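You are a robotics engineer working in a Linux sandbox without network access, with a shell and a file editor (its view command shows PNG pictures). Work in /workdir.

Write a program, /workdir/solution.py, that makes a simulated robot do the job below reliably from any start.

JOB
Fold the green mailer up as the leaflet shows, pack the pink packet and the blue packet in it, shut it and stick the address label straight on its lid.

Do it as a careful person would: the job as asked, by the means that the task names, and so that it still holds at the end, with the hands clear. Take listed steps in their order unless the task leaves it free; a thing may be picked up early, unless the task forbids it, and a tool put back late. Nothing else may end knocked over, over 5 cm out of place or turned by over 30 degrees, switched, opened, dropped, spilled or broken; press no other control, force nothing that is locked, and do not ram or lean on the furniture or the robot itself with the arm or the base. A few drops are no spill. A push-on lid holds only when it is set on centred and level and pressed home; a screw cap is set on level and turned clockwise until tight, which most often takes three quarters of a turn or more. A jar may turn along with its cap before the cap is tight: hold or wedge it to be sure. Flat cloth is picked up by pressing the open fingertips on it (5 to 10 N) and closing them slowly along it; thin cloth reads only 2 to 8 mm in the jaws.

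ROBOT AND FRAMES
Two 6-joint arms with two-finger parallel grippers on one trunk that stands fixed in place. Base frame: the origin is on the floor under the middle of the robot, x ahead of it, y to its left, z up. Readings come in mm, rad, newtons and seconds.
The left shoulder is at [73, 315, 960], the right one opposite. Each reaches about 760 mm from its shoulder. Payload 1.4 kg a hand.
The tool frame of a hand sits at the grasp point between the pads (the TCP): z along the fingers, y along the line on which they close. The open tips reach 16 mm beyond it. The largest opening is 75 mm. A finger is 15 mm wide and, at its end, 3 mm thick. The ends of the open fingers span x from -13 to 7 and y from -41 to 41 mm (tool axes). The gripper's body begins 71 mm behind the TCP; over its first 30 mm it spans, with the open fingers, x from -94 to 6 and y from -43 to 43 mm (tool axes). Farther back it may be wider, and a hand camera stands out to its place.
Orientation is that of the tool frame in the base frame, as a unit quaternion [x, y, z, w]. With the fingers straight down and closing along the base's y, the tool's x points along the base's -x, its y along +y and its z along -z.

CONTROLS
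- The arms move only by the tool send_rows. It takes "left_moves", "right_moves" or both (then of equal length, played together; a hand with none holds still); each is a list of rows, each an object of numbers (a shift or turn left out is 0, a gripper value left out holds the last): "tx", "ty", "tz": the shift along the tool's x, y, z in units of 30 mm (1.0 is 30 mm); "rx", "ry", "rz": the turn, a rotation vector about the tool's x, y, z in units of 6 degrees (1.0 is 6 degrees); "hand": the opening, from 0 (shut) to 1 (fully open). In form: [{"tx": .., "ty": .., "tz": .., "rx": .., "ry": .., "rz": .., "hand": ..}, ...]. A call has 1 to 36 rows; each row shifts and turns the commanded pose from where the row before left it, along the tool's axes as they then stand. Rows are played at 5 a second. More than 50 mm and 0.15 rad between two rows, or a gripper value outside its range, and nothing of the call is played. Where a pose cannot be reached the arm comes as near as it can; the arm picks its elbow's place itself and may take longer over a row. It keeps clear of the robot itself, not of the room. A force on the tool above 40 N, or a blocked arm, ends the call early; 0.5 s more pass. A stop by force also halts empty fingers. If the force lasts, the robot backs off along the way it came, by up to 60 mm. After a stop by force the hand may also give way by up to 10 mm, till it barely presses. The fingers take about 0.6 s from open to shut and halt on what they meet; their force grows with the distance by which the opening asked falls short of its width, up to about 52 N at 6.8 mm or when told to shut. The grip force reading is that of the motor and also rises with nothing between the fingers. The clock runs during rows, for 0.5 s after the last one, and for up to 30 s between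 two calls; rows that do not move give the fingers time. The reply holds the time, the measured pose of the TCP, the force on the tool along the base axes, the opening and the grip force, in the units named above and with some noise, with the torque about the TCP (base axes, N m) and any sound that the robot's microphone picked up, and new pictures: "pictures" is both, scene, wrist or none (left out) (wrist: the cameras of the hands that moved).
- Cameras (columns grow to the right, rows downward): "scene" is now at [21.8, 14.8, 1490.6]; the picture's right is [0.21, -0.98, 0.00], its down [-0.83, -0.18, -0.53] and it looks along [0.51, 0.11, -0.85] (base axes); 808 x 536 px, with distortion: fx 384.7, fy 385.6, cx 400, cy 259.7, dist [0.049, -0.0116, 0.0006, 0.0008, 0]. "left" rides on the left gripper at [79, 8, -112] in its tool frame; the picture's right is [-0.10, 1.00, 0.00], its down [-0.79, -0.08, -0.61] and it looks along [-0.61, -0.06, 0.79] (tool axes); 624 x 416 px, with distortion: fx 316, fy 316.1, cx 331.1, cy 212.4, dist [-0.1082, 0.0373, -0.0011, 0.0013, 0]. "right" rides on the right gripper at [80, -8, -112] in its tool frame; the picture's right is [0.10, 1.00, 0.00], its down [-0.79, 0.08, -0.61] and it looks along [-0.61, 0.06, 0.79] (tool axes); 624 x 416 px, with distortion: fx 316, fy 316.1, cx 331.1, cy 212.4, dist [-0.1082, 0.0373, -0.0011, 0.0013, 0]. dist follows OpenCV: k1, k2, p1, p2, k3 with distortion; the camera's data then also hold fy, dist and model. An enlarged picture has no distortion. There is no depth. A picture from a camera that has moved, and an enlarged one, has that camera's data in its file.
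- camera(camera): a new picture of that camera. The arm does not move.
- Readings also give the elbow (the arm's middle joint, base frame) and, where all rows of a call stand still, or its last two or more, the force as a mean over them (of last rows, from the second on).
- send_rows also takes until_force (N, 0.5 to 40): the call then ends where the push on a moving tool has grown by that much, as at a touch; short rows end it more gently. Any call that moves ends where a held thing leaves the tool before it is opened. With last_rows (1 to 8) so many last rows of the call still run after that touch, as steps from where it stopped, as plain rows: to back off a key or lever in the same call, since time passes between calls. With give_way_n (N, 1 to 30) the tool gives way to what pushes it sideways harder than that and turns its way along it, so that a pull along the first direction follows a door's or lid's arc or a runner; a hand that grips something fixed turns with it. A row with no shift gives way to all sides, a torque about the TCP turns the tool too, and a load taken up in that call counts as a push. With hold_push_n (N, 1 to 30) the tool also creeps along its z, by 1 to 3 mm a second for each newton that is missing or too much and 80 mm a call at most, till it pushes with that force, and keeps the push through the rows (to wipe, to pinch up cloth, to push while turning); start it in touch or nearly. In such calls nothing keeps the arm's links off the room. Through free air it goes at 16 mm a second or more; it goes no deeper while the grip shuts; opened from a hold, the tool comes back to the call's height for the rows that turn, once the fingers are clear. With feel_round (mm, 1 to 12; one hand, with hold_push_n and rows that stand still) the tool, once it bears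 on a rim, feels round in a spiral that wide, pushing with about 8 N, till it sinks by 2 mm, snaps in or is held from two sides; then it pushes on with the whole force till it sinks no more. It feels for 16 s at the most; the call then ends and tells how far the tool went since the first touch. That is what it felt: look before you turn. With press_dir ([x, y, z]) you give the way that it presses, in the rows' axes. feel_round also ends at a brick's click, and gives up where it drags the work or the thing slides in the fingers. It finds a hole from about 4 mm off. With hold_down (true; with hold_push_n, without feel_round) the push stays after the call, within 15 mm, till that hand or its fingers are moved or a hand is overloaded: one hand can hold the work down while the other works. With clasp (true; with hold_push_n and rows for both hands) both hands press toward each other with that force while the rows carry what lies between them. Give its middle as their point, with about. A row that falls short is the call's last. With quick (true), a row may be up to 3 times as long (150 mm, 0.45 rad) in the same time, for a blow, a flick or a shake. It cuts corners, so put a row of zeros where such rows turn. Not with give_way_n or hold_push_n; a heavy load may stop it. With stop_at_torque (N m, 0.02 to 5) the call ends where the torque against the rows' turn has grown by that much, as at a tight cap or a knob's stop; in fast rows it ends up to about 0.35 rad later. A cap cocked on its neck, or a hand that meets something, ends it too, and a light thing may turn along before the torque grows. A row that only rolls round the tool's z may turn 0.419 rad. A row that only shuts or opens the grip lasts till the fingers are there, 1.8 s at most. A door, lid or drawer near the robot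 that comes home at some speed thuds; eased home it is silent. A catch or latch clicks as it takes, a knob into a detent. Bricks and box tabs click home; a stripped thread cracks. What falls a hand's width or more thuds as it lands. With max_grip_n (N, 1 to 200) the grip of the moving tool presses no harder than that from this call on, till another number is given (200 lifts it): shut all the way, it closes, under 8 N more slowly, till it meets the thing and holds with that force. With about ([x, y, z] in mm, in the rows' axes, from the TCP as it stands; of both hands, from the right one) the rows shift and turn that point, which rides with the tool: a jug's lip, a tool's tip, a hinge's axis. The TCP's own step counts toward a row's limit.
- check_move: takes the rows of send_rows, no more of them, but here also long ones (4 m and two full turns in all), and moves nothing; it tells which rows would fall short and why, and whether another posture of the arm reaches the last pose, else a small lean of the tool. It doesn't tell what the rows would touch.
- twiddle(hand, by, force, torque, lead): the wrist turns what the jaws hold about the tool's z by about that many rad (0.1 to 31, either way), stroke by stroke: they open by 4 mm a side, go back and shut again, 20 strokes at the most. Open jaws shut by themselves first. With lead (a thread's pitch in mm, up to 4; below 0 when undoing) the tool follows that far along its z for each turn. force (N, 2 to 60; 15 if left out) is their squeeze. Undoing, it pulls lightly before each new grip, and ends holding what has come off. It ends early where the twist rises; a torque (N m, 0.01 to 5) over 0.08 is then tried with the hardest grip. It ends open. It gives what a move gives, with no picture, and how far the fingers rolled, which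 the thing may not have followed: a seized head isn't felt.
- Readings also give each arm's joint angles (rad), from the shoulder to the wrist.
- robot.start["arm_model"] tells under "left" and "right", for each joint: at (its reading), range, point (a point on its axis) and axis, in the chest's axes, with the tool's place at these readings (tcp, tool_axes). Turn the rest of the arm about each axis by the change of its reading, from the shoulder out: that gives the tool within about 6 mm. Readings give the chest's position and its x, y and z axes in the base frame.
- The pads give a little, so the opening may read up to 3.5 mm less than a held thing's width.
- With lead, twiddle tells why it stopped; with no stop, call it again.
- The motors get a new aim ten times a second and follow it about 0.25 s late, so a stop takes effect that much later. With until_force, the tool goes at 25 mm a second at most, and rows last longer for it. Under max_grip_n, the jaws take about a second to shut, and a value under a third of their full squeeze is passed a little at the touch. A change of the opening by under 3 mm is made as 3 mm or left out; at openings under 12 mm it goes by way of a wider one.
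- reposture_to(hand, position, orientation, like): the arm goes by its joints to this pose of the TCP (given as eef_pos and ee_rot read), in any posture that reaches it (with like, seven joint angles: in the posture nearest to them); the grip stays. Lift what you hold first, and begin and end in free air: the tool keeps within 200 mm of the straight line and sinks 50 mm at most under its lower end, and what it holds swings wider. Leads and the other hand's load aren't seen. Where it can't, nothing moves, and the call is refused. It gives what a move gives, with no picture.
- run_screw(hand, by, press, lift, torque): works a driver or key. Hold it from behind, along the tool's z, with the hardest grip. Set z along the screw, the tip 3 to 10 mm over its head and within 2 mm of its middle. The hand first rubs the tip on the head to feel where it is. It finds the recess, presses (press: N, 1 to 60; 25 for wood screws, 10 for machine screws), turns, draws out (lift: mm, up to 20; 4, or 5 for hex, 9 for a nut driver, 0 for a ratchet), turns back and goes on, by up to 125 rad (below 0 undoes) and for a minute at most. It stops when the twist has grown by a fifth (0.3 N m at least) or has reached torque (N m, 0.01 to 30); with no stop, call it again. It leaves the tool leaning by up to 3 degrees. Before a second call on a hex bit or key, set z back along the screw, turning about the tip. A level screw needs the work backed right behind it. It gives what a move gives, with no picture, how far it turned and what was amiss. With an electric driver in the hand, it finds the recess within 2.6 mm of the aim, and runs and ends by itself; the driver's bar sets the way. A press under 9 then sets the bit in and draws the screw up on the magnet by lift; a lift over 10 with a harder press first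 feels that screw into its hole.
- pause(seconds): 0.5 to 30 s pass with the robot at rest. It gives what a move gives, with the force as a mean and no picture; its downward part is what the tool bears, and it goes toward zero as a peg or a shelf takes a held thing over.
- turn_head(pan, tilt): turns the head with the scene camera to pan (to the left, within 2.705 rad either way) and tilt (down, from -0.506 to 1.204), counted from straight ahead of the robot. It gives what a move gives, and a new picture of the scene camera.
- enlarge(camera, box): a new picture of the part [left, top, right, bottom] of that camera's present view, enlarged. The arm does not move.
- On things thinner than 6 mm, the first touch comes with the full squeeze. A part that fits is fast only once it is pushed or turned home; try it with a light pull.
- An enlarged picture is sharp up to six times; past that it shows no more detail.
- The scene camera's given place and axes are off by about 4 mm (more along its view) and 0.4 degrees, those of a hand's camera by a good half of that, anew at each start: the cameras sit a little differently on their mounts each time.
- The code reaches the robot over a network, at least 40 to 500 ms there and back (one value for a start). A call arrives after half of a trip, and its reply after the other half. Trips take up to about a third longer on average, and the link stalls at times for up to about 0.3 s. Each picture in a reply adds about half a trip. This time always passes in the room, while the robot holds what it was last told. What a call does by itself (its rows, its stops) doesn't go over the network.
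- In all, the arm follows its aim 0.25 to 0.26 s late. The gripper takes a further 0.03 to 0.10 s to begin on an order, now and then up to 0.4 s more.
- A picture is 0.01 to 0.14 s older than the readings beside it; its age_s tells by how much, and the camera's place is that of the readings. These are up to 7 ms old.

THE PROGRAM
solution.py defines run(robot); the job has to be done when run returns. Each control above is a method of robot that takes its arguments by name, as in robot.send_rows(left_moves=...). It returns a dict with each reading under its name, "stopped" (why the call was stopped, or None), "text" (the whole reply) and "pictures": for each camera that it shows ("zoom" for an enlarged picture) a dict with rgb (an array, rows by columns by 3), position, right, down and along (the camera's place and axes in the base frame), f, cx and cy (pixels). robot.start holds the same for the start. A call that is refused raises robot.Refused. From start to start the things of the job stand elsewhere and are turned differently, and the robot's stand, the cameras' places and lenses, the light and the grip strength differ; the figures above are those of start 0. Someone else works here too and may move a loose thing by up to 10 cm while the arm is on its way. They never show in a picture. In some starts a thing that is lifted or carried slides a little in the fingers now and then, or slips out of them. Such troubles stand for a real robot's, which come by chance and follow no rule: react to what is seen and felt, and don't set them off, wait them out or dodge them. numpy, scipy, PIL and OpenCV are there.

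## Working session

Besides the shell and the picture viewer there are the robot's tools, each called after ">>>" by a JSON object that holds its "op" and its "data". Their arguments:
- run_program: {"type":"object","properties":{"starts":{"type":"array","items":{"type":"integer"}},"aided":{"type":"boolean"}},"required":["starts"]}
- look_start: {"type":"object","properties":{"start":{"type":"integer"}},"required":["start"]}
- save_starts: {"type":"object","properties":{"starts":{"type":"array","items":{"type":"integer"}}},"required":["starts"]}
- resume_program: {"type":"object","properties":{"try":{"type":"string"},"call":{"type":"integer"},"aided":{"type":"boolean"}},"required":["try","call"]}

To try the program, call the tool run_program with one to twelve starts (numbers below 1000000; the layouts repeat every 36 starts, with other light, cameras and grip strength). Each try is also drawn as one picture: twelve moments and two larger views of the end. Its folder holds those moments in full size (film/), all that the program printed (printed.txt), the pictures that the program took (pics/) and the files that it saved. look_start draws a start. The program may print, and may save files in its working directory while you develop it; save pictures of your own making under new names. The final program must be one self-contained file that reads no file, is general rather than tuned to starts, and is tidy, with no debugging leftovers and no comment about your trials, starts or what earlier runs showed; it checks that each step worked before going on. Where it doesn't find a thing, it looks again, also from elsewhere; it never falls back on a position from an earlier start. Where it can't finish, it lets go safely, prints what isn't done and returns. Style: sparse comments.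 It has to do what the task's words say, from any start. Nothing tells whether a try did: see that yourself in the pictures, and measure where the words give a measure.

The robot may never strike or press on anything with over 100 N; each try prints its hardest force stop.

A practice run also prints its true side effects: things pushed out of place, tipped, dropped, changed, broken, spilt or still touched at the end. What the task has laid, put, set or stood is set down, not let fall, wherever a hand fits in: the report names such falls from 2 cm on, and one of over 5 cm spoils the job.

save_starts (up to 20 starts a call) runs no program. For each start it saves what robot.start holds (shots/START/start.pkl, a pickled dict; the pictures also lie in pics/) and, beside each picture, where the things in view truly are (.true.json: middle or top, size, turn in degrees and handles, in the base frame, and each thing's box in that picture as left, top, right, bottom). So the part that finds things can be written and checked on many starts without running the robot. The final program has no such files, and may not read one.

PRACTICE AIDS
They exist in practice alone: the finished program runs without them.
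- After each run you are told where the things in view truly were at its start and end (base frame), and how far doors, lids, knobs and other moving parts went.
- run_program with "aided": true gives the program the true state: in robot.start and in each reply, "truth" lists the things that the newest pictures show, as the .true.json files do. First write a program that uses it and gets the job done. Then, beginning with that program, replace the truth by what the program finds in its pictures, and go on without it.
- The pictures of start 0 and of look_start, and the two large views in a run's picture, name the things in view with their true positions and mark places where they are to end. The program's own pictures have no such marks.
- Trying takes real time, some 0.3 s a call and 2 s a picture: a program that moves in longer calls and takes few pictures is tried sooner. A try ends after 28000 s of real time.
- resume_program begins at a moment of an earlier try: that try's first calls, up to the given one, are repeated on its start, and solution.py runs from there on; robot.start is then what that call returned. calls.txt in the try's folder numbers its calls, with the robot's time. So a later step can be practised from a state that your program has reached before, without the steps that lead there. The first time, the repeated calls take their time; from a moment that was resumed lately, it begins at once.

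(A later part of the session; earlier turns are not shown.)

```bash
cd /workdir && cat src/sight.py src/survey.py
```

```text
def tint(rgb, colour):
    """Above zero where a pixel has the colour."""
    r, g, b = np.moveaxis(rgb, -1, 0)
    excess, least = {"green": (g - np.maximum(r, b), 0.11), "blue": (b - np.maximum(r, g), 0.16),
                     "pink": (np.minimum((r + b) / 2 - g, r - b), 0.13)}[colour]
    return excess / ((r + g + b) / 3 + 15) - least


class Chart:
    """A level grid of points, to which pictures are mapped."""

    def __init__(self, low, high, pitch, height=TABLE):
        self.low, self.pitch, self.height = np.array(low[:2], float), pitch, height
        x, y = np.meshgrid(*(np.arange(a, b, pitch) for a, b in zip(self.low, high)))
        self.points = np.dstack([x, y, np.full(x.shape, height)])

    def cells(self, points):
        return (np.asarray(points)[..., :2] - self.low) / self.pitch

    def shadow(self, solids, eye):
        """The cells that these convex solids hide from the eye."""
        mask = np.zeros(self.points.shape[:2], np.uint8)
        for points in solids:
            cast = eye + (points - eye) * (self.height - eye[2]) / np.minimum(points[:, 2:] - eye[2], -1)
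            cv2.fillConvexPoly(mask, cv2.convexHull((8 * self.cells(cast)).astype(np.int32)), 1, shift=3)
        return mask > 0

    def patches(self, mask, least):
        """The points of each connected patch of at least that area, the largest first."""
        count, index = cv2.connectedComponents(mask.astype(np.uint8), connectivity=4)
        areas = np.bincount(index.ravel()) * self.pitch ** 2
        return [self.points[index == i, :2].astype(np.float32) for i in np.argsort(-areas) if i and areas[i] > least]


class View:
    """A picture with the pose of its camera."""

    def __init__(self, picture, correction):
        axes = Rotation.from_matrix(np.transpose([picture[axis] for axis in ("right", "down", "along")])).as_matrix()
        self.correction, self.pose = correction, correction @ frame(axes, picture["position"])
        self.eye = self.pose[:3, 3]
        self.focus, self.centre = np.array([picture["f"], picture.get("fy", picture["f"])]), (picture["cx"], picture["cy"])
        self.lens = picture.get("dist", np.zeros(5))
        self.rgb = cv2.GaussianBlur(np.float32(picture["rgb"]), (0, 0), 0.7)

    def project(self, points):
        local = apply(inverse(self.pose), points)
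        x, y = np.moveaxis(np.clip(local[..., :2] / np.maximum(local[..., 2:], 1), -1.5, 1.5), -1, 0)
        r, (k1, k2, p1, p2) = x * x + y * y, self.lens[:4]
        scale = 1 + r * (k1 + k2 * r) + 2 * (p1 * y + p2 * x)
        return np.float32(np.stack([x * scale + p2 * r, y * scale + p1 * r], -1) * self.focus + self.centre)

    def sample(self, points):
        """The colours at a grid of points; not a number where they are hidden or out of view."""
        return cv2.remap(self.rgb, self.project(points), None, cv2.INTER_LINEAR, borderValue=[np.nan] * 3)

    def covered(self, solids):
        mask = np.zeros(self.rgb.shape[:2], np.uint8)
        for points in solids:
            if ((points - self.eye) @ self.pose[:3, 2]).min() > 30:
                cv2.fillConvexPoly(mask, cv2.convexHull(self.project(points).astype(np.int32)), 1)
        return cv2.dilate(mask, np.ones((11, 11))) > 0

    def hide(self, solids):
        self.rgb[self.covered(solids)] = np.nan

    @cached_property
    def green(self):
        return tint(self.rgb, "green") > 0

    def edges(self, points, normals, reach):
        """How far along each normal the green ends, sought within `reach` pixels, and a pixel's size there."""
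        pixel = (points - self.eye) @ self.pose[:3, 2] / self.focus[0]
        steps = np.arange(-reach, reach + 1.0)
        green = tint(self.sample(points[:, None] + (normals * pixel[:, None])[:, None] * steps[:, None]), "green")
        inner, outer = green[:, :-1], green[:, 1:]
        found = np.where((inner > 0) & (outer <= 0), steps[:-1] + inner / np.maximum(inner - outer, 1e-6), np.inf)
        return found[np.arange(len(found)), np.abs(found).argmin(1)] * pixel, pixel


def panel_rim(name):
    """Points round a panel, the way out at each, and whether the edge is a cut one."""
    outline = np.array(PANELS[name][3], np.float32)
    sense = np.sign(cv2.contourArea(outline, True))
    rim = [(*point, *unit([q[1] - p[1], p[0] - q[0]]) * sense)
           for p, q in zip(outline, np.roll(outline, -1, 0)) for point in strung(p, q, 4.5)[1:-1]]
    points, out = np.hsplit(np.array(rim), 2)
    cut = [all(cv2.pointPolygonTest(np.float32(panel[3]), tuple(p), False) < 0 for panel in PANELS.values()) for p in points + out]
    return np.c_[points, np.zeros(len(rim))], np.c_[out, np.zeros(len(rim))], np.array(cut)


RIMS = {name: panel_rim(name) for name in PANELS}
BOUNDS = {name: ConvexHull(panel[3]).equations for name, panel in PANELS.items()}


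def hangs_from(name, crease):
    return name is not None and (name == crease or hangs_from(PANELS[name][0], crease))


def card_solids(place, angles):
    return [apply(place @ T, [(u, v, CARD / 2) for u, v in PANELS[name][3]]) for name, T in folded(angles).items()]


def first_hit(eye, points, poses):
    """Where the ray to each point meets the card, as a share of the way to the point."""
    nearest = np.full(len(points), np.inf)
    for name, T in poses.items():
        start = apply(inverse(T), eye)
        rays = apply(inverse(T), points) - start
        share = (CARD * (start[2] > 0) - start[2]) / rays[:, 2]
        inside = ((start + share[:, None] * rays)[:, :2] @ BOUNDS[name][:, :2].T + BOUNDS[name][:, 2]).max(1) < 0.3
        nearest = np.where(inside & (share > 0), np.minimum(nearest, share), nearest)
    return nearest


def contour(eye, place, angles):
    """Where the eye sees the green of the card end: the points, their normals and their panels' numbers."""
    poses, rows = {name: place @ T for name, T in folded(angles).items()}, []
    for number, (name, T) in enumerate(poses.items()):
        points, out, cut = RIMS[name]
        points, out = apply(T, points + CARD * UP * (apply(inverse(T), eye)[2] > 0)), out @ T[:3, :3].T
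        rays = unit(points - eye)
        across = np.cross(rays, np.cross(T[:3, 2], out))
        normals = unit(across)
        facing = (normals * out).sum(1) * (np.linalg.norm(across, axis=1) > 0.5)
        brown = cut & ((rays * out).sum(1) < -0.7)
        rows.append(np.c_[points, normals * np.sign(facing)[:, None], brown, np.full(len(cut), number)][np.abs(facing) > 0.06])
    rows = np.concatenate(rows)
    behind = first_hit(eye, rows[:, :3] + 3.5 * rows[:, 3:6], poses)
    rows = rows[np.isinf(behind) | ((rows[:, 6] > 0) & (behind > 1.01))]
    return rows[:, :3], rows[:, 3:6], rows[:, 7].astype(int)


def match(view, clues, pose, yaws, reach, pitch):
    """The pose near this one, turned by one of the yaws, in which each clue's solids cover the most of its evidence; and the mean of that."""
    corners = apply(pose, np.concatenate([solid for _, solids in clues for solid in solids]))
    middle, radius = pose[:3, 3], np.linalg.norm(corners - pose[:3, 3], axis=1).max() + np.ptp(corners[:, 2])
    wide, close = (Chart(middle - r, middle + r, pitch, middle[2]) for r in (radius + reach, radius))
    colours = view.sample(wide.points)
    seen = [cv2.GaussianBlur(np.float32(evidence(colours)) * np.isfinite(colours[..., 0]), (0, 0), 1.5) for evidence, _ in clues]
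    found = []
    for yaw in yaws:
        turned = tipped(middle, UP, yaw) @ pose
        masks = np.float32([close.shadow([apply(turned, solid) for solid in solids], view.eye) for _, solids in clues])
        _, score, _, cell = cv2.minMaxLoc(sum(cv2.matchTemplate(*pair, cv2.TM_CCORR) for pair in zip(seen, masks)))
        found.append((score, shifted(turned, [*(pitch * np.array(cell) - reach), 0]), score / masks.sum()))
    return max(found, key=lambda f: f[0])[1:]


def locate(view, place, angles, yaws, reach):
    return match(view, [(lambda rgb: 2 * (tint(rgb, "green") > 0) - 1, card_solids(np.eye(4), angles))], place, yaws, reach, 4)[0]


# `agreed` and `missed` count the visible points of the contour that do and do not lie on an edge in the picture;
# `stray` is the green area (cm2) that the fit leaves unexplained.
Fit = namedtuple("Fit", "place angles information agreed missed stray")


def fit_card(view, place, angles, pivot=None):
    """Fit the place and the angles of the loose creases; with a pivot the card may also leave the table."""
    loose = [name for name, angle in angles.items() if angle % 90]
    hangs = np.array([[hangs_from(name, crease) for crease in loose] for name in PANELS])
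    lying = 1e-5 if pivot is None else 1
    prior = np.r_[30, 30, 30 * lying, 0.2 * lying, 0.2 * lying, 0.2, [0.08] * len(loose)] ** -2.0
    middle, angles, total = place[:3, 3] if pivot is None else pivot, dict(angles), np.zeros(len(prior))
    for reach in (30, 24, 18, 13, 9, 7, 7) + (() if pivot is None else (5, 4, 4)):
        points, normals, panels = contour(view.eye, place, angles)
        offsets, pixel = view.edges(points, normals, reach)
        hinges = [(np.cross(place[:3, :3] @ axis, points - apply(place, point)) * normals).sum(1)
                  for point, axis in (crease_line(name, angles) for name in loose)]
        slopes = np.c_[normals, np.cross(points - middle, normals), np.reshape(hinges, (-1, len(points))).T * hangs[panels]]
        found, step = np.isfinite(offsets), np.zeros(len(prior))
        slopes, wanted = slopes[found] / pixel[found, None], offsets[found] / pixel[found]
        for _ in range(5):
            weighted = slopes.T / (1 + ((wanted - slopes @ step) * 4 / reach) ** 2)
            information = weighted @ slopes + np.diag(prior)
            step = np.linalg.solve(information, weighted @ wanted - prior * total)
        total += step
        place = nudge(step, middle) @ place
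        angles.update({name: angles[name] + math.degrees(change) for name, change in zip(loose, step[6:])})
    seen, close = np.isfinite(view.sample(points[None])[0, :, 0]), np.abs(offsets) < 0.62 * reach * pixel
    stray = (view.green & ~view.covered(card_solids(place, angles))).sum() * pixel.mean() ** 2 / 100
    return Fit(place, angles, information, (seen & close).sum(), (seen & ~close).sum(), stray)


def reshaped(mask, how, cells):
    return cv2.morphologyEx(np.uint8(mask), how, cv2.getStructuringElement(cv2.MORPH_ELLIPSE, (cells, cells))) > 0


def packet_clues(colour):
    return [(lambda rgb: 3 * (tint(rgb, colour) > 0), [PACKET])]


def grey(rgb, wood):
    """The brightness of what has no colour, relative to the table's."""
    red, green, blue = np.moveaxis(rgb / wood, -1, 0)
    return np.where((blue > 1.35 * red) & (blue > 1.2 * green) & (green > red), red, np.nan)


def label_clues(wood):
    margin = [block(x, y, [0]) for x, y in (((-58, 58), (46, 92)), ((-58, -50), (-12, 46)), ((50, 58), (-12, 46)))]
    return [(lambda rgb: 2 * reshaped(grey(rgb, wood) > 0.9, cv2.MORPH_CLOSE, 5) - 1, [LABEL]),
            (lambda rgb: 3 * (grey(rgb, wood) < 0.8) - 1, margin)]


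def wood_colour(view):
    colours = view.sample(Chart((300, -350), (600, 350), 8).points)
    warmth = colours[..., 0] / (colours[..., 2] + 5)
    return np.median(colours[warmth > 0.9 * np.nanpercentile(warmth, 90)], axis=0)


def wooden(rgb, wood):
    shade = rgb / wood
    level = shade.mean(-1, keepdims=True)
    return ((np.abs(shade - level) < 0.09 * level) & (level > 0.4)).all(-1)


def find_table(view, wood):
    """The corner of the room in which the table stands, with x toward the wall behind and y toward the one on the left."""
    chart = Chart((100, -700), (1100, 800), 4)
    points = chart.points[reshaped(wooden(view.sample(chart.points), wood), cv2.MORPH_OPEN, 5)]

    def edge(values):
        values = np.sort(values)
        rank = np.arange(len(values))
        scores = rank - np.searchsorted(values, values - 12) - 0.3 * rank[::-1]
        return scores.max(), values[scores.argmax()]

    found = [(R, *map(edge, (points @ R).T[:2])) for R in (turn(UP, yaw) for yaw in np.arange(-12.25, 12.5, 0.5))]
    R, (_, x), (_, y) = max(found, key=lambda f: f[1][0] + f[2][0])
    return frame(R, R @ [x, y, TABLE])


def find_others(view, wood, table, known):
    """Solids round whatever else stands on the table. What hides the table's far edge is tall and leans back."""
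    chart = Chart((100, -800), (1000, 750), 4)
    colours, (x, y, _) = view.sample(chart.points), np.moveaxis(apply(inverse(table), chart.points), -1, 0)
    explained = wooden(colours, wood) | reshaped(chart.shadow(known, view.eye), cv2.MORPH_DILATE, 9) | np.isnan(colours[..., 0])
    mask = reshaped((15 - DEPTH < x) & (x < -25) & (y < -25) & ~explained, cv2.MORPH_OPEN, 5)
    for points in chart.patches(mask, 900):
        foot = cv2.approxPolyDP(cv2.convexHull(points), 4, True)[:, 0]
        foot = np.c_[foot, np.full(len(foot), TABLE)]
        tall = apply(inverse(table), foot)[:, 0].max() > -60
        yield np.r_[foot - 50 * UP, foot, foot + (table[:3, :3] @ [70, 0, 270] if tall else 35 * UP)]
AREA = (140, -720), (860, 720)
PACKETS = ("pink", "blue")
# How far off an arm's joints, its base and its camera may be, then the head camera (mm and rad).
ARM_ERRORS = np.repeat([0.02, 0.07, 8, 0.02, 2, 0.005], 3)
HEAD_ERRORS = np.repeat([5, 0.007], 3)
Sighting = namedtuple("Sighting", "arm q way assumed place pivot weight")


def merit(fit):
    return fit.agreed - 2 * fit.missed - 3 * fit.stray


def sound(fit):
    return fit.agreed - 2 * fit.missed > 40


class Surveyor(Mover):
    """Finds the things on the table, and the errors of the arms and cameras."""

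    def __init__(self, robot):
        super().__init__(robot)
        self.sight, self.sightings, self.contacts, self.errors = np.eye(4), [], [], np.zeros(45)
        self.random = np.random.default_rng(0)
        self.wide = View(robot.turn_head(pan=0, tilt=1.0)["pictures"]["scene"], self.sight)
        self.wood = wood_colour(self.wide)
        self.table = find_table(self.wide, self.wood)
        self.furnish()

    def view(self, low, high, top=80):
        """An enlarged picture of that part of the table, without the robot."""
        corners = self.wide.project(block(*zip(low[:2], high[:2]), (TABLE, TABLE + top)))
        size = np.array(self.wide.rgb.shape[1::-1])
        box = np.r_[np.clip(corners.min(0), 0, size - 60), np.clip(corners.max(0), 60, size)]
        view = View(self.robot.enlarge(camera="scene", box=box.astype(int).tolist())["pictures"]["zoom"], self.sight)
        view.hide(self.robot_solids())
        return view

    def view_round(self, points, margin=50):
        return self.view(points.min(0) - margin, points.max(0) + margin, points[:, 2].max() - TABLE)

    def hand_view(self, arm):
        self.hold(arm, pictures="wrist")
        view = View(self.reply["pictures"][arm.name], arm.pose @ arm.mount @ inverse(arm.read))
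        view.hide(self.robot_solids())
        return view

    def robot_solids(self):
        solids, cube = [block((-100, 153), (-450, 450), (855, 890))], block(*[(-34, 34)] * 3)
        for arm in self.arms:
            joints = limbs(arm, arm.q)[1]
            solids += [apply(arm.pose, solid) for solid in hand_shape(4 * round(arm.opening / 4)).solids]
            solids += [np.r_[cube + p, cube + q] for p, q in zip(joints, joints[1:])]
        return solids

    def search(self, guess, seek):
        """Where a thing may be, with the picture that shows it: as guessed, then as seen from the head and from the hands."""
        if guess is not None:
            yield guess, []
        self.rest()
        view = self.view(*AREA)
        yield seek(view), []
        for arm in self.arms:
            for y in (250, 90):
                self.travel(arm, Touch(posed(attitude(-25 * arm.side, 4), [290, y * arm.side, 945]), WIDEST))
                view = self.hand_view(arm)
                yield seek(view), [view]
            self.rest(arm)

    def find(self, name):
        """The pose of a packet, or of the label on its feeder."""
        clues, height = (packet_clues(name), 9) if name in PACKETS else (label_clues(self.wood), 75)
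        halves = [self.table @ frame(None, [-350, y, height]) for y in (-300, -880)]

        def seek(view):
            return max((match(view, clues, half, range(0, 360, 12), 292, 4) for half in halves), key=lambda found: found[1])[0]

        for guess, views in self.search(self.loose.get(name), seek):
            for view in [self.view_round(guess[None, :3, 3], 100), *views]:
                pose, score = match(view, clues, guess, range(0, 360, 6), 60, 2)
                self.noted("find", name, view, pose, score)
                if score > 0.65 and gap(pose, guess)[0] < 45:
                    self.loose[name] = match(view, clues[:1], pose, np.arange(-8, 8, 0.5), 6, 0.75)[0]
                    if name == "label":
                        self.loose["feeder"] = self.loose[name]
                    self.furnish()
                    return self.loose[name]
        raise Failed(f"the {name}{' packet' * (name in PACKETS)} is not to be seen")

    def card(self, place=None):
        return apply(self.place if place is None else place, card_points(tuple(self.angles.items())))

    def card_view(self, place):
        view = self.view_round(self.card(place))
        view.hide([apply(T, SOLIDS[name]) for name, T in self.loose.items()])
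        self.seen = view
        return view

    def look(self, *creases):
        """Find the mailer's place and angles; the named creases may stand anyhow."""
        middle = frame(None, [430, -40, TABLE])
        known = self.place if self.place[2, 3] else None
        for guess, _ in self.search(known, lambda view: locate(view, middle, self.angles, self.headings(), 320)):
            view = self.card_view(guess)
            starts = guess, locate(view, guess, self.angles, range(-24, 25, 4), 60)
            fit = max((fit_card(view, place, self.angles) for place in starts), key=merit)
            for crease in creases:
                others = [fit_card(view, fit.place, {**fit.angles, crease: angle}) for angle in (1, 12, 30, 55, 80, 105)]
                if self.angles[crease] == 90:
                    others = [other for other in others if other.angles[crease] < 75 and merit(other) > merit(fit) + 80]
                fit = max([fit, *others], key=merit)
            self.noted("look", view, fit)
            if sound(fit):
                self.place, self.angles = fit.place, fit.angles
                if self.angles["lid"] > 90:
                    self.angles["lid"] = 89
                return
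        raise Failed("the mailer is not to be seen")

    def glance(self):
        """Check the mailer's place while the hands are at it."""
        fit = fit_card(self.card_view(self.place), self.place, self.angles)
        self.noted("glance", self.seen, fit)
        if fit.missed > fit.agreed or gap(fit.place, self.place)[0] > 25:
            raise Failed("the mailer was moved")
        if sound(fit):
            self.place = fit.place

    def headings(self):
        """A shut box looks the same from both ends."""
        return heading(self.place) + np.arange(-60, 61, 6) if self.angles["lid"] > 45 else range(0, 360, 6)

    def take_stock(self):
        self.rest()
        view = self.view(*AREA)
        self.table = find_table(view, self.wood)
        self.furnish()
        self.rest()
        self.look()
        for name in (*PACKETS, "label"):
            self.find(name)
        known = card_solids(self.place, self.angles) + [apply(T, SOLIDS[name]) for name, T in self.loose.items()]
        self.others = list(find_others(view, self.wood, self.table, known))
        self.furnish()

    def viewpoints(self, arm, count):
        """Widely differing poses from which the hand's camera sees much of the blank."""
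        random, found = self.random, []
        eye, along = np.array([79, 8 * arm.side, -112]), unit([-0.5, -0.06 * arm.side, 0.87])
        for _ in range(4000):
            R = attitude(*random.uniform([-150, -35, -75], [150, 60, 75]))
            ray = R @ along
            target = apply(self.place, [0, 55, 0]) + [*random.uniform(-60, 60, 2), 0]
            touch = Touch(posed(R, target - ray * random.uniform(230, 330), eye))
            if ray[2] < -0.5 and touch.pose[2, 3] > TABLE + 85 and arm.at_ease(arm.solve(touch.pose), 0.15):
                spare = margins(self.stage({arm: touch, self.hand(arm.side): self.resting(self.hand(arm.side))}), self.room)
                if all(m > (15 if "joints" in name else 35) for name, m in spare.items() if name.startswith((arm.name, "hands"))):
                    found.append((arm.solve(touch.pose), touch))
            if len(found) > 12 * count:
                break
        chosen = found[:1]
        while len(chosen) < min(count, len(found)):
            chosen.append(max(found, key=lambda f: min(np.linalg.norm(f[0] - q) for q, _ in chosen)))
        while chosen:
            yield chosen.pop(np.argmin([np.abs(q - arm.aim).max() for q, _ in chosen]))[1]

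    def sighting(self, view, arm=None):
        pivot = (arm.pose if arm else self.place)[:3, 3]
        view.hide([apply(T, SOLIDS[name]) for name, T in self.loose.items()])
        fit = fit_card(view, locate(view, self.place, self.angles, (-8, -4, 0, 4, 8), 80), self.angles, pivot)
        self.noted("sighting", view, fit)
        if fit.agreed < 70 + 3 * fit.missed:
            return []
        spread = np.linalg.inv(fit.information) + np.diag(np.repeat([0.6, 0.002] if arm else [0.3, 0.0005], 3) ** 2)
        return [Sighting(arm, arm and arm.q, arm and arm.way[0], arm.pose @ arm.mount if arm else self.sight,
                         fit.place, pivot, np.linalg.inv(np.linalg.cholesky(spread)))]

    def calibrate(self):
        """Look at the flat blank with every camera, and find the errors that make all the sightings agree."""
        self.take_stock()
        sightings, before = self.sighting(self.view_round(self.card())), self.place
        for arm in self.arms:
            seen = []
            for count in (9, 4, 4):
                for touch in self.viewpoints(arm, count) if len(seen) < 8 else ():
                    self.travel(arm, touch, 35)
                    seen += self.sighting(self.hand_view(arm), arm)
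            self.rest(arm)
            if len(seen) < 6 or not sightings:
                raise Failed("the cameras do not see enough of the blank")
            sightings += seen
        self.look()
        if gap(before, self.place)[0] > 4:
            raise Failed("the blank was moved")
        self.sightings = sightings
        self.adjust()
        self.take_stock()

    def adjust(self):
        def misfit(x):
            errors, (dx, dy, yaw) = x[:42] * np.r_[ARM_ERRORS, ARM_ERRORS, HEAD_ERRORS], x[42:]
            for arm, e in zip(self.arms, (errors[:18], errors[18:36])):
                arm.offset, arm.base, arm.mount = e[:6], nudge(e[6:12], arm.shoulder), nudge(e[12:], [79, 0, -112])
            self.sight, out = nudge(errors[36:], self.wide.eye), [x]
            first = self.sightings[0].place
            place = frame(turn(UP, heading(first) + 5 * yaw), [*first[:2, 3] + [50 * dx, 50 * dy], TABLE])
            for s in self.sightings:
                camera = s.arm.true_pose(s.q, s.way) @ s.arm.mount if s.arm else self.sight
                off = s.assumed @ inverse(camera) @ place @ inverse(s.place)
                out.append(s.weight @ np.r_[apply(off, s.pivot) - s.pivot, rot_log(off[:3, :3])])
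            out += [np.full(6, 0.6 * (apply(arm.true_pose(q), TIP)[2] - TABLE - CARD)) for arm, q in self.contacts]
            return np.concatenate(out)

        for _ in range(3):
            start, slopes, weights = misfit(self.errors), approx_fprime(self.errors, misfit, 1e-4), 1
            for _ in range(10):
                step = np.linalg.solve(slopes.T * weights @ slopes, -slopes.T * weights @ start)
                left = ((start + slopes @ step)[len(step):].reshape(-1, 6) ** 2).mean(1)
                weights = np.r_[np.ones(len(step)), np.repeat(1 / (1 + left / 6), 6)]
            self.errors = self.errors + step
        self.noted("adjusted", misfit(self.errors))
        if np.median(np.abs(misfit(self.errors))) > 2:
            self.sightings = []
            raise Failed("the cameras do not agree")
```

```bash
cd /workdir && cat src/arrange.py
```

```text
HOLDS = np.array([(u, v, CARD + 1) for u, v in symmetric([(112, -88), (155, 0), (112, 88), (102, 188)]) + [(0, -95), (0, 262)]])
LID_HOLDS = np.array([(-64, 10, 66), (64, 10, 66)])
MIDDLE = np.array([0.0, 55.0, 0.0])
FRONT = [(-88, -59, 0), (88, -59, 0)]
DETOUR = [(0, -70, 30), (0, -90, 90), (0, -30, 30)]
SPOT = [(0, -1, 70), (0, -190, 190), (0, -45, 45)]


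def gripping(u, v, direction, camera=1):
    """Fingers flat on both faces of the unfolded blank, their tips at (u, v)."""
    return aimed([u, v, CARD / 2], [cos(direction), sin(direction), 0], [camera * sin(direction), -camera * cos(direction), 0])


def lying(x, y, yaw):
    return posed(turn(UP, yaw), [x, y, TABLE], MIDDLE)


def bearings(place):
    return np.r_[apply(place, MIDDLE)[:2], heading(place)]


def between(one, two, share):
    change = bearings(two) - bearings(one)
    return lying(*bearings(one) + share * np.r_[change[:2], (change[2] + 180) % 360 - 180])


class Arranger(Carrier):
    """Brings the mailer to where there is room to work on it."""

    def spot(self, beyond, y, yaw):
        """A place that far beyond the nearest one at which the mailer faces the robot and lies well on the table."""
        place = frame(turn(UP, yaw - 90), [365, y, TABLE])
        return shifted(place, [beyond + max(0, 18 - self.on_table(apply(place, FRONT)).min()), 0, 0])

    def course(self, goal, leeway):
        """Places by which the flat blank gets past the fixed things to about the goal."""
        self.furnish(*PACKETS)
        room, points, found = self.room, thinned(self.card(np.eye(4)), 12), []
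        self.furnish()
        start, end = bearings(self.place), bearings(goal)
        for swing in np.array([0, -360]) + (end[2] - start[2]) % 360:
            legs = math.ceil(max(abs(swing) / 38, np.linalg.norm(end[:2] - start[:2]) / 130, 1))
            line = np.linspace(start, [*end[:2], start[2] + swing], legs + 1)

            def misfit(x):
                stops = line + np.r_[NONE, x].reshape(-1, 3)
                along = [lying(*p + share * (q - p)) for p, q in zip(stops, stops[1:]) for share in (0.3, 0.65, 1)]
                lack = [np.r_[20 - room.distances(apply(place, points))[len(TRUNK.solids):], 95 - self.on_table(apply(place, MIDDLE))] for place in along]
                lack.append(18 - self.on_table(apply(along[-1], FRONT)))
                return np.r_[np.maximum(np.concatenate(lack), 0), x * np.r_[[0.04, 0.04, 1] * (legs - 1), np.array([1.5, 0.7, 3]) / leeway]]

            if abs(swing) < 250:
                fit = least_squares(misfit, np.zeros(3 * legs), x_scale=30, max_nfev=25, ftol=0.01)
                found.append((fit.cost + 20 * legs, [lying(*stop) for stop in line[1:] + fit.x.reshape(-1, 3)]))
        self.noted("course", found)
        return min(found, key=lambda f: f[0])[1]

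    def clear_way(self, places):
        """Set aside the packets that lie where the blank will pass or where the hands will work."""
        swept = [self.card(between(p, q, share)) for p, q in zip([self.place, *places], places) for share in (0, 0.25, 0.5, 0.75, 1)]
        work = apply(places[-1], Chart((-225, -60), (226, 240), 15, 0).points.reshape(-1, 3))
        taken, corner = thinned(np.concatenate([*swept, work]), 10), inverse(self.table)
        for colour in sorted(self.loose.keys() & PACKETS, key=lambda name: -self.loose[name][1, 3]):
            self.furnish(colour)
            room = self.room
            self.furnish()

            def free(pose):
                return (np.abs(apply(inverse(pose), taken)[:, :2]) - [41, 25]).max(1).min()

            def fitness(pose):
                edge = apply(pose, Shape(PACKET).points)
                near = min(room.distances(edge).min() - 10, self.on_table(edge).min(), pose[0, 3] - 285, 28)
                return min(free(pose), 60) + 3 * near - 0.05 * gap(pose, self.loose[colour])[0]

            if free(self.loose[colour]) < 12:
                grid = Chart((-570, -200), (-280, -60), 18, 9).points.reshape(-1, 3)
                aside = max((self.table @ frame(None, point) for point in grid), key=fitness)
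                if free(aside) > free(self.loose[colour]) + 15:
                    self.carry(colour, lambda yaw: [aside @ frame(turn(UP, yaw), height * UP) for height in (26, -2)], [(0, -20, 20)], self.plan)

    def drag(self, goal):
        """Slide the mailer under two fingertips; the one that goes the farther presses the harder."""
        places = [between(self.place, goal, share) for share in np.linspace(0, 1, 11)]
        holds, spacing = (LID_HOLDS, 100) if self.angles["lid"] == 90 else (HOLDS, 230)
        tracks = np.array([apply(place, holds) for place in places]).transpose(1, 0, 2)
        speeds = np.gradient(tracks, axis=1) + 1e-3

        def hands(k, one, two, *leans):
            out = {}
            for arm, i, lean in zip(self.arms, (one, two), (leans[:3], leans[3:])):
                push = np.clip(16 * np.linalg.norm(speeds[i]) / np.linalg.norm(speeds[[one, two]], axis=(1, 2)).max(), 6, 13)
                out[arm] = fingertip(arm, tracks[i, k], *lean)._replace(force=push * (0.5 * unit(speeds[i, k]) - UP))
            return out

        def still(touches, height, pressing=0):
            return {arm: backed(t, height * UP, force=t.force * UP * pressing) for arm, t in touches.items()}

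        def stages(*settings):
            return [self.stage(hands(k, *settings), place=places[k]) for k in (0, 5, 10)] + [
                self.stage(still(hands(k, *settings), 0, 1), place=places[k]) for k in (0, 10)]

        def awkwardness(pair):
            reach = [np.linalg.norm((tracks[i] - arm.shoulder)[:, :2], axis=1) for i, arm in zip(pair, self.arms)]
            return np.abs(np.subtract(reach, 350)).max(1).sum() + 2 * max(0, 290 - tracks[pair, :, 0].min())

        usable = [i for i, track in enumerate(tracks) if self.on_table(track).min() > 15 and (holds[i, 1] >= 0 or self.angles["front"] < 4)]
        pairs = sorted(((i, j) for i in usable for j in usable if np.linalg.norm(holds[i] - holds[j]) > spacing), key=awkwardness)
        settings = self.plan("slide the blank", stages, FINGERTIP * 2, ways=pairs[:3])
        steps = [hands(k, *settings) for k in range(len(places))]
        for arm, touch in still(steps[0], 30).items():
            self.travel(arm, touch)
        self.glance()
        self.glide(still(steps[0], 0), still(steps[0], 0, 0.5), still(steps[0], 0, 1), *steps,
                   still(steps[-1], 0, 1), still(steps[-1], 0, 0.5), still(steps[-1], 0), still(steps[-1], 50))
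        self.place = between(self.place, goal, 0.85)
        self.rest()
        self.look()

    def arrange(self, goal, leeway=3):
        for _ in range(12):
            places = self.course(goal, leeway)
            self.clear_way(places)
            distance, angle = gap(self.place, places[-1])
            if distance < 12 and angle < 0.09:
                return
            try:
                self.drag(places[0])
            except NoRoom:
                self.drag(between(self.place, places[0], 0.45))
        raise Failed("the blank does not slide into place")

    def lay_out(self):
        """Turn the blank to face the robot and touch it with each hand, which tells how far the fingertips stand from their camera."""
        self.furnish(*PACKETS)
        _, spot = self.best(lambda *s: [self.stage({}, place=self.spot(*s))], [(12, -1, 70), SPOT[1], (5, -45, 45)], [(0, -140, 0)])
        self.arrange(self.spot(*spot))
        for arm in self.arms:
            touch = fingertip(arm, apply(self.place, [-60 * arm.side, 0, CARD]))._replace(force=-6 * UP)
            self.press({arm: touch})
            self.glance()
            self.contacts.append((arm, arm.loaded))
            self.leave(arm, 40 * UP)
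            self.rest(arm)
        self.adjust()

    def front_grip(self, place, angles, u, slant, side=1):
        pose = place @ panel_pose("front", {**self.angles, **angles}) @ gripping(side * u, -82, 90 + side * slant, side)
        return Touch(pose, at=apply(inverse(pose) @ place, [side * u, -59, 0]), on=("front", ("front ear", side)))

    def grasp(self, arm, touch, away, opening=40, check=None):
        self.approach(arm, backed(touch, NONE, opening=opening), away, check)
        self.hold(arm, 1, 0, max_grip_n=200)
        if not 1.0 < arm.opening < 5.0:
            raise Failed(f"the {arm.name} hand did not get hold of the card")

    def slid(self, goal, side, u, slant, *detour):
        places = [lying(*bearings(between(self.place, goal, share)) + sin(180 * share) * np.array(detour or 0)) for share in np.linspace(0, 1, 5)]
        return [self.stage({self.hand(side): self.front_grip(place, {}, u, slant, side)}, place=place) for place in places]

    def slide(self, goal, side, *grip):
        arm, (first, *later) = self.hand(side), self.slid(goal, side, *grip)
        self.grasp(arm, first.hands[arm], 60 * UP, 30, self.glance)
        self.glide(*[stage.hands for stage in later])
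        self.settle(arm)
        self.place = goal

    def bring(self, goal):
        """Move the mailer: under the fingertips while it is flat or shut, else by its front wall."""
        if self.angles["front"] < 60 or self.angles["lid"] == 90:
            return self.arrange(goal, 1)
        side, *grip = self.plan("move the box", partial(self.slid, goal), [(0, -40, 40), (0, -25, 40), *DETOUR], ways=[(1,), (-1,)])
        self.slide(goal, side, *grip)
        self.leave(self.hand(side), 65 * UP, 24)
        self.rest()
        self.look()

    def prepare(self, what, make, ranges, others=(), ways=((),)):
        """Plan a step, after moving the mailer if there is more room for the step elsewhere."""
        def elsewhere(*settings):
            self.place = self.spot(*settings[-3:])
            stages, self.place = [self.stage({}), *make(*settings[:-3])], here
            return stages

        here, (least, settings) = self.place, self.best(make, ranges, others, ways)
        if least < 1:
            guesses = [(*guess, 0, y, 0) for y in (110, -110) for guess in ([liked for liked, _, _ in ranges], *others)]
            better, moved = self.best(elsewhere, ranges + SPOT, [(*settings[-len(ranges):], 0, here[1, 3], heading(here) + 90), *guesses], ways)
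            self.noted("elsewhere", what, least, better, moved[-3:])
            if better > max(least + 3, -4):
                self.bring(self.spot(*moved[-3:]))
                least, settings = self.best(make, ranges, [moved[-3 - len(ranges):-3]], ways)
        return self.approved(what, make, least, settings)
```

```bash
cd /workdir && cat src/fold.py
```

```text
def rested(place, angles):
    return shifted(place, UP * (TABLE + CARD / 2 - apply(place, card_points(tuple(angles.items())))[:, 2].min()))


def side_wall(side):
    return ("base", *((part, side) for part in ("outer", "top", "inner", "front ear", "back ear")))


PIN = [(20, -10, 45), (35, 15, 55), (0, -40, 30), (90, -20, 130)]
# The three crease angles of a side wall; the hand's lean and opening; its push on the card and toward the box.
ROLL = [(40, 0, 0, 55, 0, 0.8, 0), (58, 2, 1, 55, 0, 1.3, 0), (76, 3, 2, 55, 0, 1.5, 0), (90, 6, 5, 55, 0, 2.2, 0),
        (91, 8, 7, 55, 70, 2.3, 0), (92, 18, 15, 50, 70, 3.2, 0), (89, 30, 25, 45, 70, 3.4, -0.5), (85, 42, 35, 40, 70, 3.6, -0.3),
        (83, 54, 45, 34, 68, 3.8, 0), (83, 63, 55, 26, 60, 4.0, 1), (84, 70, 65, 18, 50, 4.0, 2.5), (86, 76, 72, 10, 38, 4.0, 3.5)]


class Folder(Arranger):
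    def nudging(self, angles, panel, along, depth, R, opening=0.0, finger=0, free=1, moments=None):
        """A fingertip on a panel's outer face, `depth` in from its edge, holding its crease at that angle."""
        angles = {**self.angles, **angles}
        _, crease, away, _ = PANELS[panel]
        T = panel_pose(panel, angles)
        out, normal = T[:3, :2] @ away, T[:3, 2]
        edge = apply(T, [*(crease + np.multiply(away, panel_size(panel)[1]) + along * np.abs(away[::-1])), 0])
        flanks = np.concatenate([(FINGER[4:8] * [1, s, 1] - TIP) @ R.T for s in ([finger] if finger else [1, -1])])
        ride = np.clip(np.arctan2(flanks @ normal, flanks @ out).max(), 0, 1.2) if R[:, 2] @ out < 0 else 0
        corner = 5.5 * abs(R[:, 0] @ normal) + (1.2 if finger else 2.5) * abs(R[:, 1] @ normal)
        tip = edge - depth * (math.cos(ride) * out + math.sin(ride) * normal) - corner * normal
        contact = edge if ride else tip
        moments = {panel: crease_moment(panel, angles[panel], self.angles[panel]), **(moments or {})}
        levers = np.array([cross(axis, contact - point) for point, axis in (crease_line(name, angles) for name in moments)])
        force = np.linalg.solve(levers.T @ levers + 60 * np.eye(3), levers.T @ list(moments.values()))
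        at, turned = TIP + [0, finger * (opening / 2 + 1.2), 0], self.place[:3, :3]
        axes = np.array([normal, out, cross(normal, out)]) @ turned.T
        return Touch(self.place @ posed(R, tip, at), opening, turned @ force, at, (), axes, free, depth + 10)

    def pinning(self, side, u, right, back, spin):
        pose = self.place @ posed(leaning(right, back, spin, side), [side * u, 0, CARD + 2])
        return {self.hand(side): Touch(pose, force=-20 * UP, near=25)}

    def lift_front(self):
        """With one fingertip pressed on the base and the other against the front wall's edge, tip the hand till the crease gives."""
        def spanning(tilt, finger, v, height, push, side, u, lean):
            at = TIP + [0, side * finger * 36.5, 0]
            pose = self.place @ posed(turn([-1, 0, 0], tilt) @ leaning(lean, 0, 90, side), [side * u, v, height + 5 * abs(sin(lean))], at)
            return {self.hand(side): Touch(pose, 72, -push * UP, at, ("base", "front"))}

        states = (-6, 1, -131, 44, 0), (-2.5, -1, -45, 3, 23), (29, -1, -45, 3, 23)
        way = self.prepare("lift the front wall", lambda *s: [self.stage(spanning(*state, *s)) for state in states],
                           [(45, 28, 65), (0, -10, 30)], ways=[(1,), (-1,)])
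        arm = self.hand(way[0])
        self.approach(arm, spanning(-6, 1, -131, 4, 0, *way)[arm], 40 * UP, self.glance)
        self.glide(spanning(-6, 1, -130, 0, 0.5, *way), spanning(-6, 1, -118, 0.5, 0, *way), step=2)
        self.settle(arm, tries=1)
        self.snap("nudged", arm.name)
        level = spanning(*states[1], *way)[arm]
        self.glide({arm: backed(level, NONE)}, {arm: level._replace(at=0.83 * level.at + 0.17 * TIP)}, rows=4)
        self.hold(arm, 3, 0, max_grip_n=14)
        self.snap("shut", arm.name)
        if arm.opening < 55:
            raise Failed("the finger missed the front wall's edge")
        with suppress(Failed):
            self.glide(*[{arm: spanning(tilt, *states[2][1:], *way)[arm]._replace(opening=0)} for tilt in range(2, 30, 3)])
        self.snap("tipped", arm.name)
        self.hold(arm, 2, 1)
        self.glide(spanning(24, -1, -45, 6, 0, *way), spanning(10, -1, -52, 55, 0, *way), rows=3, max_grip_n=200)
        self.angles["front"] = 10

    def raise_front(self):
        left, right = self.arms

        def pushed(angle, u, entry, lean, back, *pin):
            lean, depth = np.interp(angle, [22, 80], [entry, lean]), np.interp(angle, [3, 16, 35, 60], [0, 8, 8, 15])
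            touch = self.nudging({"front": angle}, "front", u, depth - 6 * abs(sin(lean)) * (angle < 20), leaning(lean, back, 90), 32, 1)
            held = Touch(self.place @ posed(leaning(*pin, -1), [-18, 32, CARD + 2]), force=-20 * UP, near=25)
            return self.stage({right: touch, left: held}, {"front": angle})

        rest = self.angles["front"]
        settings = self.prepare("raise the front wall", lambda *s: [pushed(a, *s) for a in (rest, 90, 158)],
                                [(35, 20, 55), (0, -15, 25), (25, 0, 45), (-30, -45, -25)] + PIN[1:])
        first = pushed(rest, *settings).hands
        self.press({left: first[left]})
        self.glance()
        first = pushed(rest, *settings).hands
        self.approach(right, backed(first[right], -10 * self.place[:3, 1]), 45 * UP)
        self.glide({right: first[right]}, step=4)
        self.guide([{right: pushed(a, *settings).hands[right]} for a in (*range(22, 143, 12), 150, 158) if a > rest], optional=2)
        self.snap("front", "right")
        self.robot.pause(seconds=18)
        self.angles.update({"front": 93, ("front ear", 1): -22, ("front ear", -1): -22})
        free = backed(pushed(85, *settings).hands[right], NONE)
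        self.glide({right: pushed(128, *settings).hands[right]}, {right: free}, {right: backed(free, -45 * free.pose[:3, 2])}, rows=3)
        self.leave(left, 80 * UP)

    def raise_back(self):
        """Break the back crease by lifting the base, take the lid while it hangs in the air, and pull the back wall over by it."""
        left, right = self.arms
        broken = 30.0

        def lifting(angle, u, slant, *pin):
            place, angles = self.place @ tipped([0, 59, CARD / 2], [-1, 0, 0], angle), {"back": angle, "front": min(self.angles["front"], 104 - angle)}
            grip = self.front_grip(place, angles, u, slant)
            force = place[:3, 2] * (crease_moment("back", angle, 0) / 118 + 0.2)
            held = Touch(self.place @ posed(leaning(*pin, -1), [-45, 76, CARD + 2]), force=-14 * UP, near=25)
            return self.stage({right: grip._replace(force=force, axes=place[:3, [2, 1, 0]].T, free=1), left: held}, angles, place)

        def both(place, angles, u, slant, v, skew, loaded=False):
            angles = {**self.angles, **angles}
            lid = place @ panel_pose("lid", angles) @ gripping(-60, v, -skew)
            crease = apply(inverse(lid) @ place, crease_line("lid", angles)[0] + [u, 0, 0])
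            wall = (place @ panel_pose("back", angles))[:3, [2, 1, 0]].T
            bend, unbend = crease_moment("back", angles["back"], broken), crease_moment("lid", angles["lid"], 0)
            pushes = [(bend - unbend) / 63, min(-bend / 118 - 0.5, (bend - unbend) / 63 * cos(angles["back"]))]
            force = np.linalg.lstsq([wall[0], place[:3, 2]], pushes, rcond=None)[0] * loaded
            counter = -force * [1, 1, angles["back"] < 80] - loaded * UP * (angles["back"] >= 80)
            return self.stage({left: Touch(lid, 0, force, crease, ("lid", ("wing", -1)), wall, 1),
                               right: self.front_grip(place, angles, u, slant)._replace(force=counter, axes=place[:3, [1, 0, 2]].T, free=1)},
                              angles, place)

        def taking(tilt, roll, yaw, pull, sag, *grips):
            R = turn(UP, yaw) @ turn([0, 1, 0], roll) @ turn([-1, 0, 0], tilt + 0.8 * roll + broken)
            angles = {**self.angles, "front": 85 - sag, "back": broken}
            return both(rested(self.place @ posed(R, [0, -59 - pull, 0], [0, -59, 0]), angles), angles, *grips)

        def bending(angle, *grips):
            return both(self.place, {"front": np.interp(angle, [95, 157], [82, 66]), "back": angle, "lid": np.interp(angle, [95, 157], [0, -50])}, *grips, loaded=True)

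        def lowering(share, take, *grips):
            angles = {**self.angles, "front": 82, "back": 80}
            angles = {name: angle + share * (angles[name] - angle) for name, angle in take.angles.items()}
            return both(rested(blend(take.place, self.place, share), angles), angles, *grips, loaded=True)

        def stages(*settings):
            take, grips = taking(*settings), settings[5:]
            wide = take.hands[left]._replace(opening=WIDEST)
            eased = both(self.place, {"back": 92, "lid": -22}, *grips)
            out = backed(eased.hands[left], -85 * eased.hands[left].pose[:3, 2], opening=WIDEST)
            return [take._replace(hands={**take.hands, left: t}) for t in (wide, backed(wide, -85 * take.place[:3, 0]))] + [
                lowering(0.35, take, *grips), lowering(0.7, take, *grips), bending(110, *grips), bending(157, *grips), eased._replace(hands={left: out})]

        settings = self.prepare("raise the back wall", stages, [
            (5, -5, 30), (15, 0, 35), (0, -40, 40), (0, -60, 100), (15, 0, 30), (10, -30, 50), (25, -10, 45), (180, 160, 205), (20, -10, 40)])
        grips = settings[5:]
        pin = self.plan("break the back crease", lambda *s: [lifting(a, *grips[:2], *s) for a in (0, 58)], [(40, 15, 60), (0, -30, 40), (60, -30, 130)])
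        flat = lifting(0, *grips[:2], *pin).hands
        self.grasp(right, flat[right], -60 * flat[right].pose[:3, 2], check=self.glance)
        self.press({left: flat[left]})
        self.guide([{right: lifting(a, *grips[:2], *pin).hands[right]} for a in (8, 18, 28, 38, 48, 58)], limit=3)
        self.snap("broken")
        self.glide(*[{right: backed(lifting(a, *grips[:2], *pin).hands[right], NONE)} for a in (48, 39, broken)])
        target, rests, eased, take = self.place, self.angles, lifting(broken, *grips[:2], *pin), taking(*settings)
        try:
            self.place, self.angles = eased.place, eased.angles
            self.leave(left, -90 * flat[left].pose[:3, 2])
            self.rest(left)
            self.glide({right: take.hands[right]._replace(force=0.4 * UP)})
            self.settle(right, tries=1)
            self.place, self.angles = take.place, take.angles
            self.snap("lifted")
            self.grasp(left, take.hands[left], -85 * take.place[:3, 0], WIDEST)
        except Failed:
            self.withdraw(left)
            self.glide({right: backed(flat[right], NONE)}, step=8)
            raise
        finally:
            self.place, self.angles = target, rests
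        self.glide(*[lowering(share, take, *grips).hands for share in np.linspace(0.1, 1, 10)])
        self.snap("down")
        self.guide([bending(angle, *grips).hands for angle in (90, 104, 118, 130, 140, 149, 157)], give=10, optional=2)
        self.snap("bent")
        self.robot.pause(seconds=18)
        self.angles.update({"back": 92, "lid": -22, ("back ear", 1): -22, ("back ear", -1): -22})
        rest = both(target, {}, *grips).hands
        self.glide(rest, rows=8)
        self.leave(left, -85 * rest[left].pose[:3, 2], WIDEST)
        self.leave(right, 65 * UP, 30)

    def fold_ear(self, wall, side):
        arm, ear, way = self.hand(side), (wall + " ear", side), 1 if wall == "back" else -1
        start = self.angles[ear]

        def touch(angle, right, back, spin, swing):
            R = turn(UP, -side * way * swing * (1 - angle / 145)) @ leaning(right, back, spin, side)
            push = self.nudging({ear: angle, wall: upright(angle)}, ear, way * 81, 17, R)
            return push._replace(force=0.85 * push.force - UP * np.interp(angle, [60, 110], [0, 1.2]))

        def upright(angle):
            return np.interp(angle, [0, 60], [self.angles[wall], 90])

        def stages(*settings):
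            first, holder = touch(start, *settings[:4]), self.pinning(-side, *settings[4:])
            return [self.stage({arm: backed(first, 30 * first.axes[1] - 10 * first.axes[0]), **holder})] + [
                self.stage({arm: touch(a, *settings[:4]), **holder}, {ear: a, wall: upright(a)}) for a in (start, 40, 90, 145)]

        leans = [(45, 25, 72), (-10, -35, 35), (-40, -100, 130), (0, -30, 30)]
        others = [(*lean, *(liked for liked, _, _ in PIN)) for lean in ((50, 0, -80, 0), (65, 0, 20, 0))]
        lean, pin = np.split(np.array(self.prepare("fold an ear", stages, leans + PIN, others)), 2)
        self.press(self.pinning(-side, *pin))
        self.glance()
        first = touch(start, *lean)
        self.approach(arm, backed(first, -10 * first.axes[0]), 30 * first.axes[1])
        self.guide([{arm: touch(angle, *lean)} for angle in np.linspace(start, 145, 11)[1:]], limit=3)
        self.robot.pause(seconds=6)
        self.snap("ear", arm.name)
        self.angles[ear] = 82
        last = touch(62, *lean)
        self.glide(*[{arm: touch(angle, *lean)} for angle in (125, 105, 85)], {arm: backed(last, NONE)},
                   {arm: backed(last, -30 * last.pose[:3, 2])})
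        self.rest(arm)
        self.leave(self.hand(-side), 70 * UP)

    def rock(self, side):
        """Bend a side flap up by tipping the box onto it."""
        arm = self.hand(side)

        def rocked(angle, u, slant, wall=self.angles["front"]):
            place = self.place @ tipped([side * 88.5, 0, CARD / 2], [0, side, 0], angle)
            grip = self.front_grip(place, {"front": wall}, u, slant, side)
            edge = apply(inverse(grip.pose) @ self.place, [side * 135, -50, 0])
            return self.stage({arm: grip._replace(force=-UP * min(4.5, angle / 4), at=edge)}, {("outer", side): angle}, place)

        most, *grip = self.prepare("tip the box", lambda most, *grip: [rocked(a, *grip) for a in (0, most / 2, most)],
                                   [(64, 50, 66), (0, -45, 45), (-10, -35, 25)])
        level, angles = rocked(0, *grip).hands[arm], np.linspace(0, most, 7)
        self.grasp(arm, level, -60 * level.pose[:3, 2], 30, self.glance)
        self.glide(*[rocked(angle, *grip).hands for angle in angles[1:]])
        self.snap("rocked")
        self.robot.pause(seconds=4)
        self.glide(*[{arm: backed(rocked(angle, *grip).hands[arm], NONE)} for angle in angles[-2::-1]], rocked(0, *grip, 92).hands)
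        self.angles["outer", side] = sprung_back(most)
        self.leave(arm, 65 * UP, 30)

    def roll_side(self, side):
        """Raise a side flap and roll it over the ears; one that is curled already is first stood up by the outer finger."""
        arm = self.hand(side)
        outer, top, inner = (("outer", side), ("top", side), ("inner", side))
        curled = self.angles[top] + self.angles[inner] > 55

        def rolled(wall, strip, fold, lean, opening, push, inward, v, back, *pin):
            angles, R = {outer: wall, top: strip, inner: fold}, leaning(lean, back, 0, side)
            if push is None:
                touch = self.nudging(angles, outer, v, 25, R, opening, -side)
            else:
                touch = self.nudging(angles, inner, v, 22, R, opening, side, 1 + (strip > 25))
                touch = touch._replace(force=push * touch.axes[0] - inward * side * self.place[:3, 0])
            return self.stage({arm: touch._replace(on=(outer, top, inner)), **self.pinning(-side, *pin)}, angles)

        def stages(*settings):
            first, *later = (rolled(*course[i], *settings) for i in (0, len(course) // 3, -5, -3, -1))
            holder, (v, back) = self.pinning(-side, *settings[2:]), settings[:2]
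            locking = [self.squeezing(side, v, back, 22, 4), backed(self.seating(side, 0), 12 * UP, force=-28 * UP)]
            return [self.stage({arm: touch, **holder}) for touch in (backed(first.hands[arm], away - 8 * first.hands[arm].axes[0]), *locking)] + later

        start, away = [self.angles[part] for part in (outer, top, inner)], 32 * side * self.place[:3, 0]
        if curled:
            course = [(wall, *start[1:], 55, 72, None, 0) for wall in np.linspace(min(start[0], 70), 88, 5)] + ROLL[8:]
        else:
            course = [(*start, 55, 0, 0, 0)] + [(state[0], *np.maximum(state[1:3], start[1:]), *state[3:]) for state in ROLL if state[0] > min(start[0] + 5, 80)]
        settings = self.prepare("roll a side wall", stages, [(19, 12, 25), (-25, -45, -5)] + PIN)
        self.press(self.pinning(-side, *settings[2:]))
        self.glance()
        steps = [{arm: rolled(*state, *settings).hands[arm]} for state in course]
        self.approach(arm, backed(steps[0][arm], -8 * steps[0][arm].axes[0]), away)
        upright = 5 if curled else -7
        self.guide(steps[1:upright], limit=1)
        self.snap("up", arm.name)
        self.guide(steps[upright:-3], limit=3)
        self.snap("over", arm.name)
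        self.guide(steps[-3:], limit=3)
        self.snap("rolled", arm.name)
        self.lock_side(side, *settings[:2])
        self.angles.update({outer: 90, top: 90, inner: 90, ("front ear", side): 90, ("back ear", side): 90})
        if self.locked(-side):
            self.angles.update(front=90, back=90)
        self.rest(arm)
        self.leave(self.hand(-side), 70 * UP)

    def locked(self, side):
        return self.angles["inner", side] == 90

    def squeezing(self, side, v, back, lean, lift):
        pose = self.place @ posed(leaning(lean, back, 0, side), [side * 90, v, 26], TIP - [0, side * 4.5, 0])
        return Touch(pose, 0, lift * UP, on=side_wall(side))

    def seating(self, side, push, opening=0):
        return Touch(self.place @ posed(leaning(0, -49, 0, side), [side * 85.5, -44, 67], PALM), opening, -push * UP, PALM, side_wall(side))

    def lock_side(self, side, v, back):
        """Squeeze the rolled flap into a double wall, ease its tabs over the floor, and press them home with the palm."""
        arm, level = self.hand(side), self.squeezing(side, v, back, 0, -1)
        self.clicks = 0
        self.glide({arm: level}, rows=6)
        for lean in (16, 22, 28):
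            self.glide({arm: self.squeezing(side, v, back, lean, 4)}, {arm: level}, rows=5)
            if arm.opening < 11:
                break
        self.snap("squeezed", arm.name)
        if not 6 < arm.opening < 12:
            raise Failed("a side wall does not close")
        self.hold(arm, 3, 0, max_grip_n=9)
        self.glide({arm: self.seating(side, 10)}, rows=8)
        for push in (18, 23, 27, 30):
            self.glide({arm: self.seating(side, push)}, rows=3)
            self.noted("seat", push, arm.miss(PALM), arm.force)
            if self.clicks > 1:
                break
        self.snap("clicked", arm.name)
        self.glide({arm: self.seating(side, 22, 14)}, {arm: self.seating(side, 22, 20)}, {arm: self.seating(side, 0, 20)}, rows=3)
        self.glide({arm: backed(self.seating(side, 0, 20), 75 * UP)}, max_grip_n=200)
        if not self.clicks:
            raise Failed("the tabs of a side wall did not click")
```

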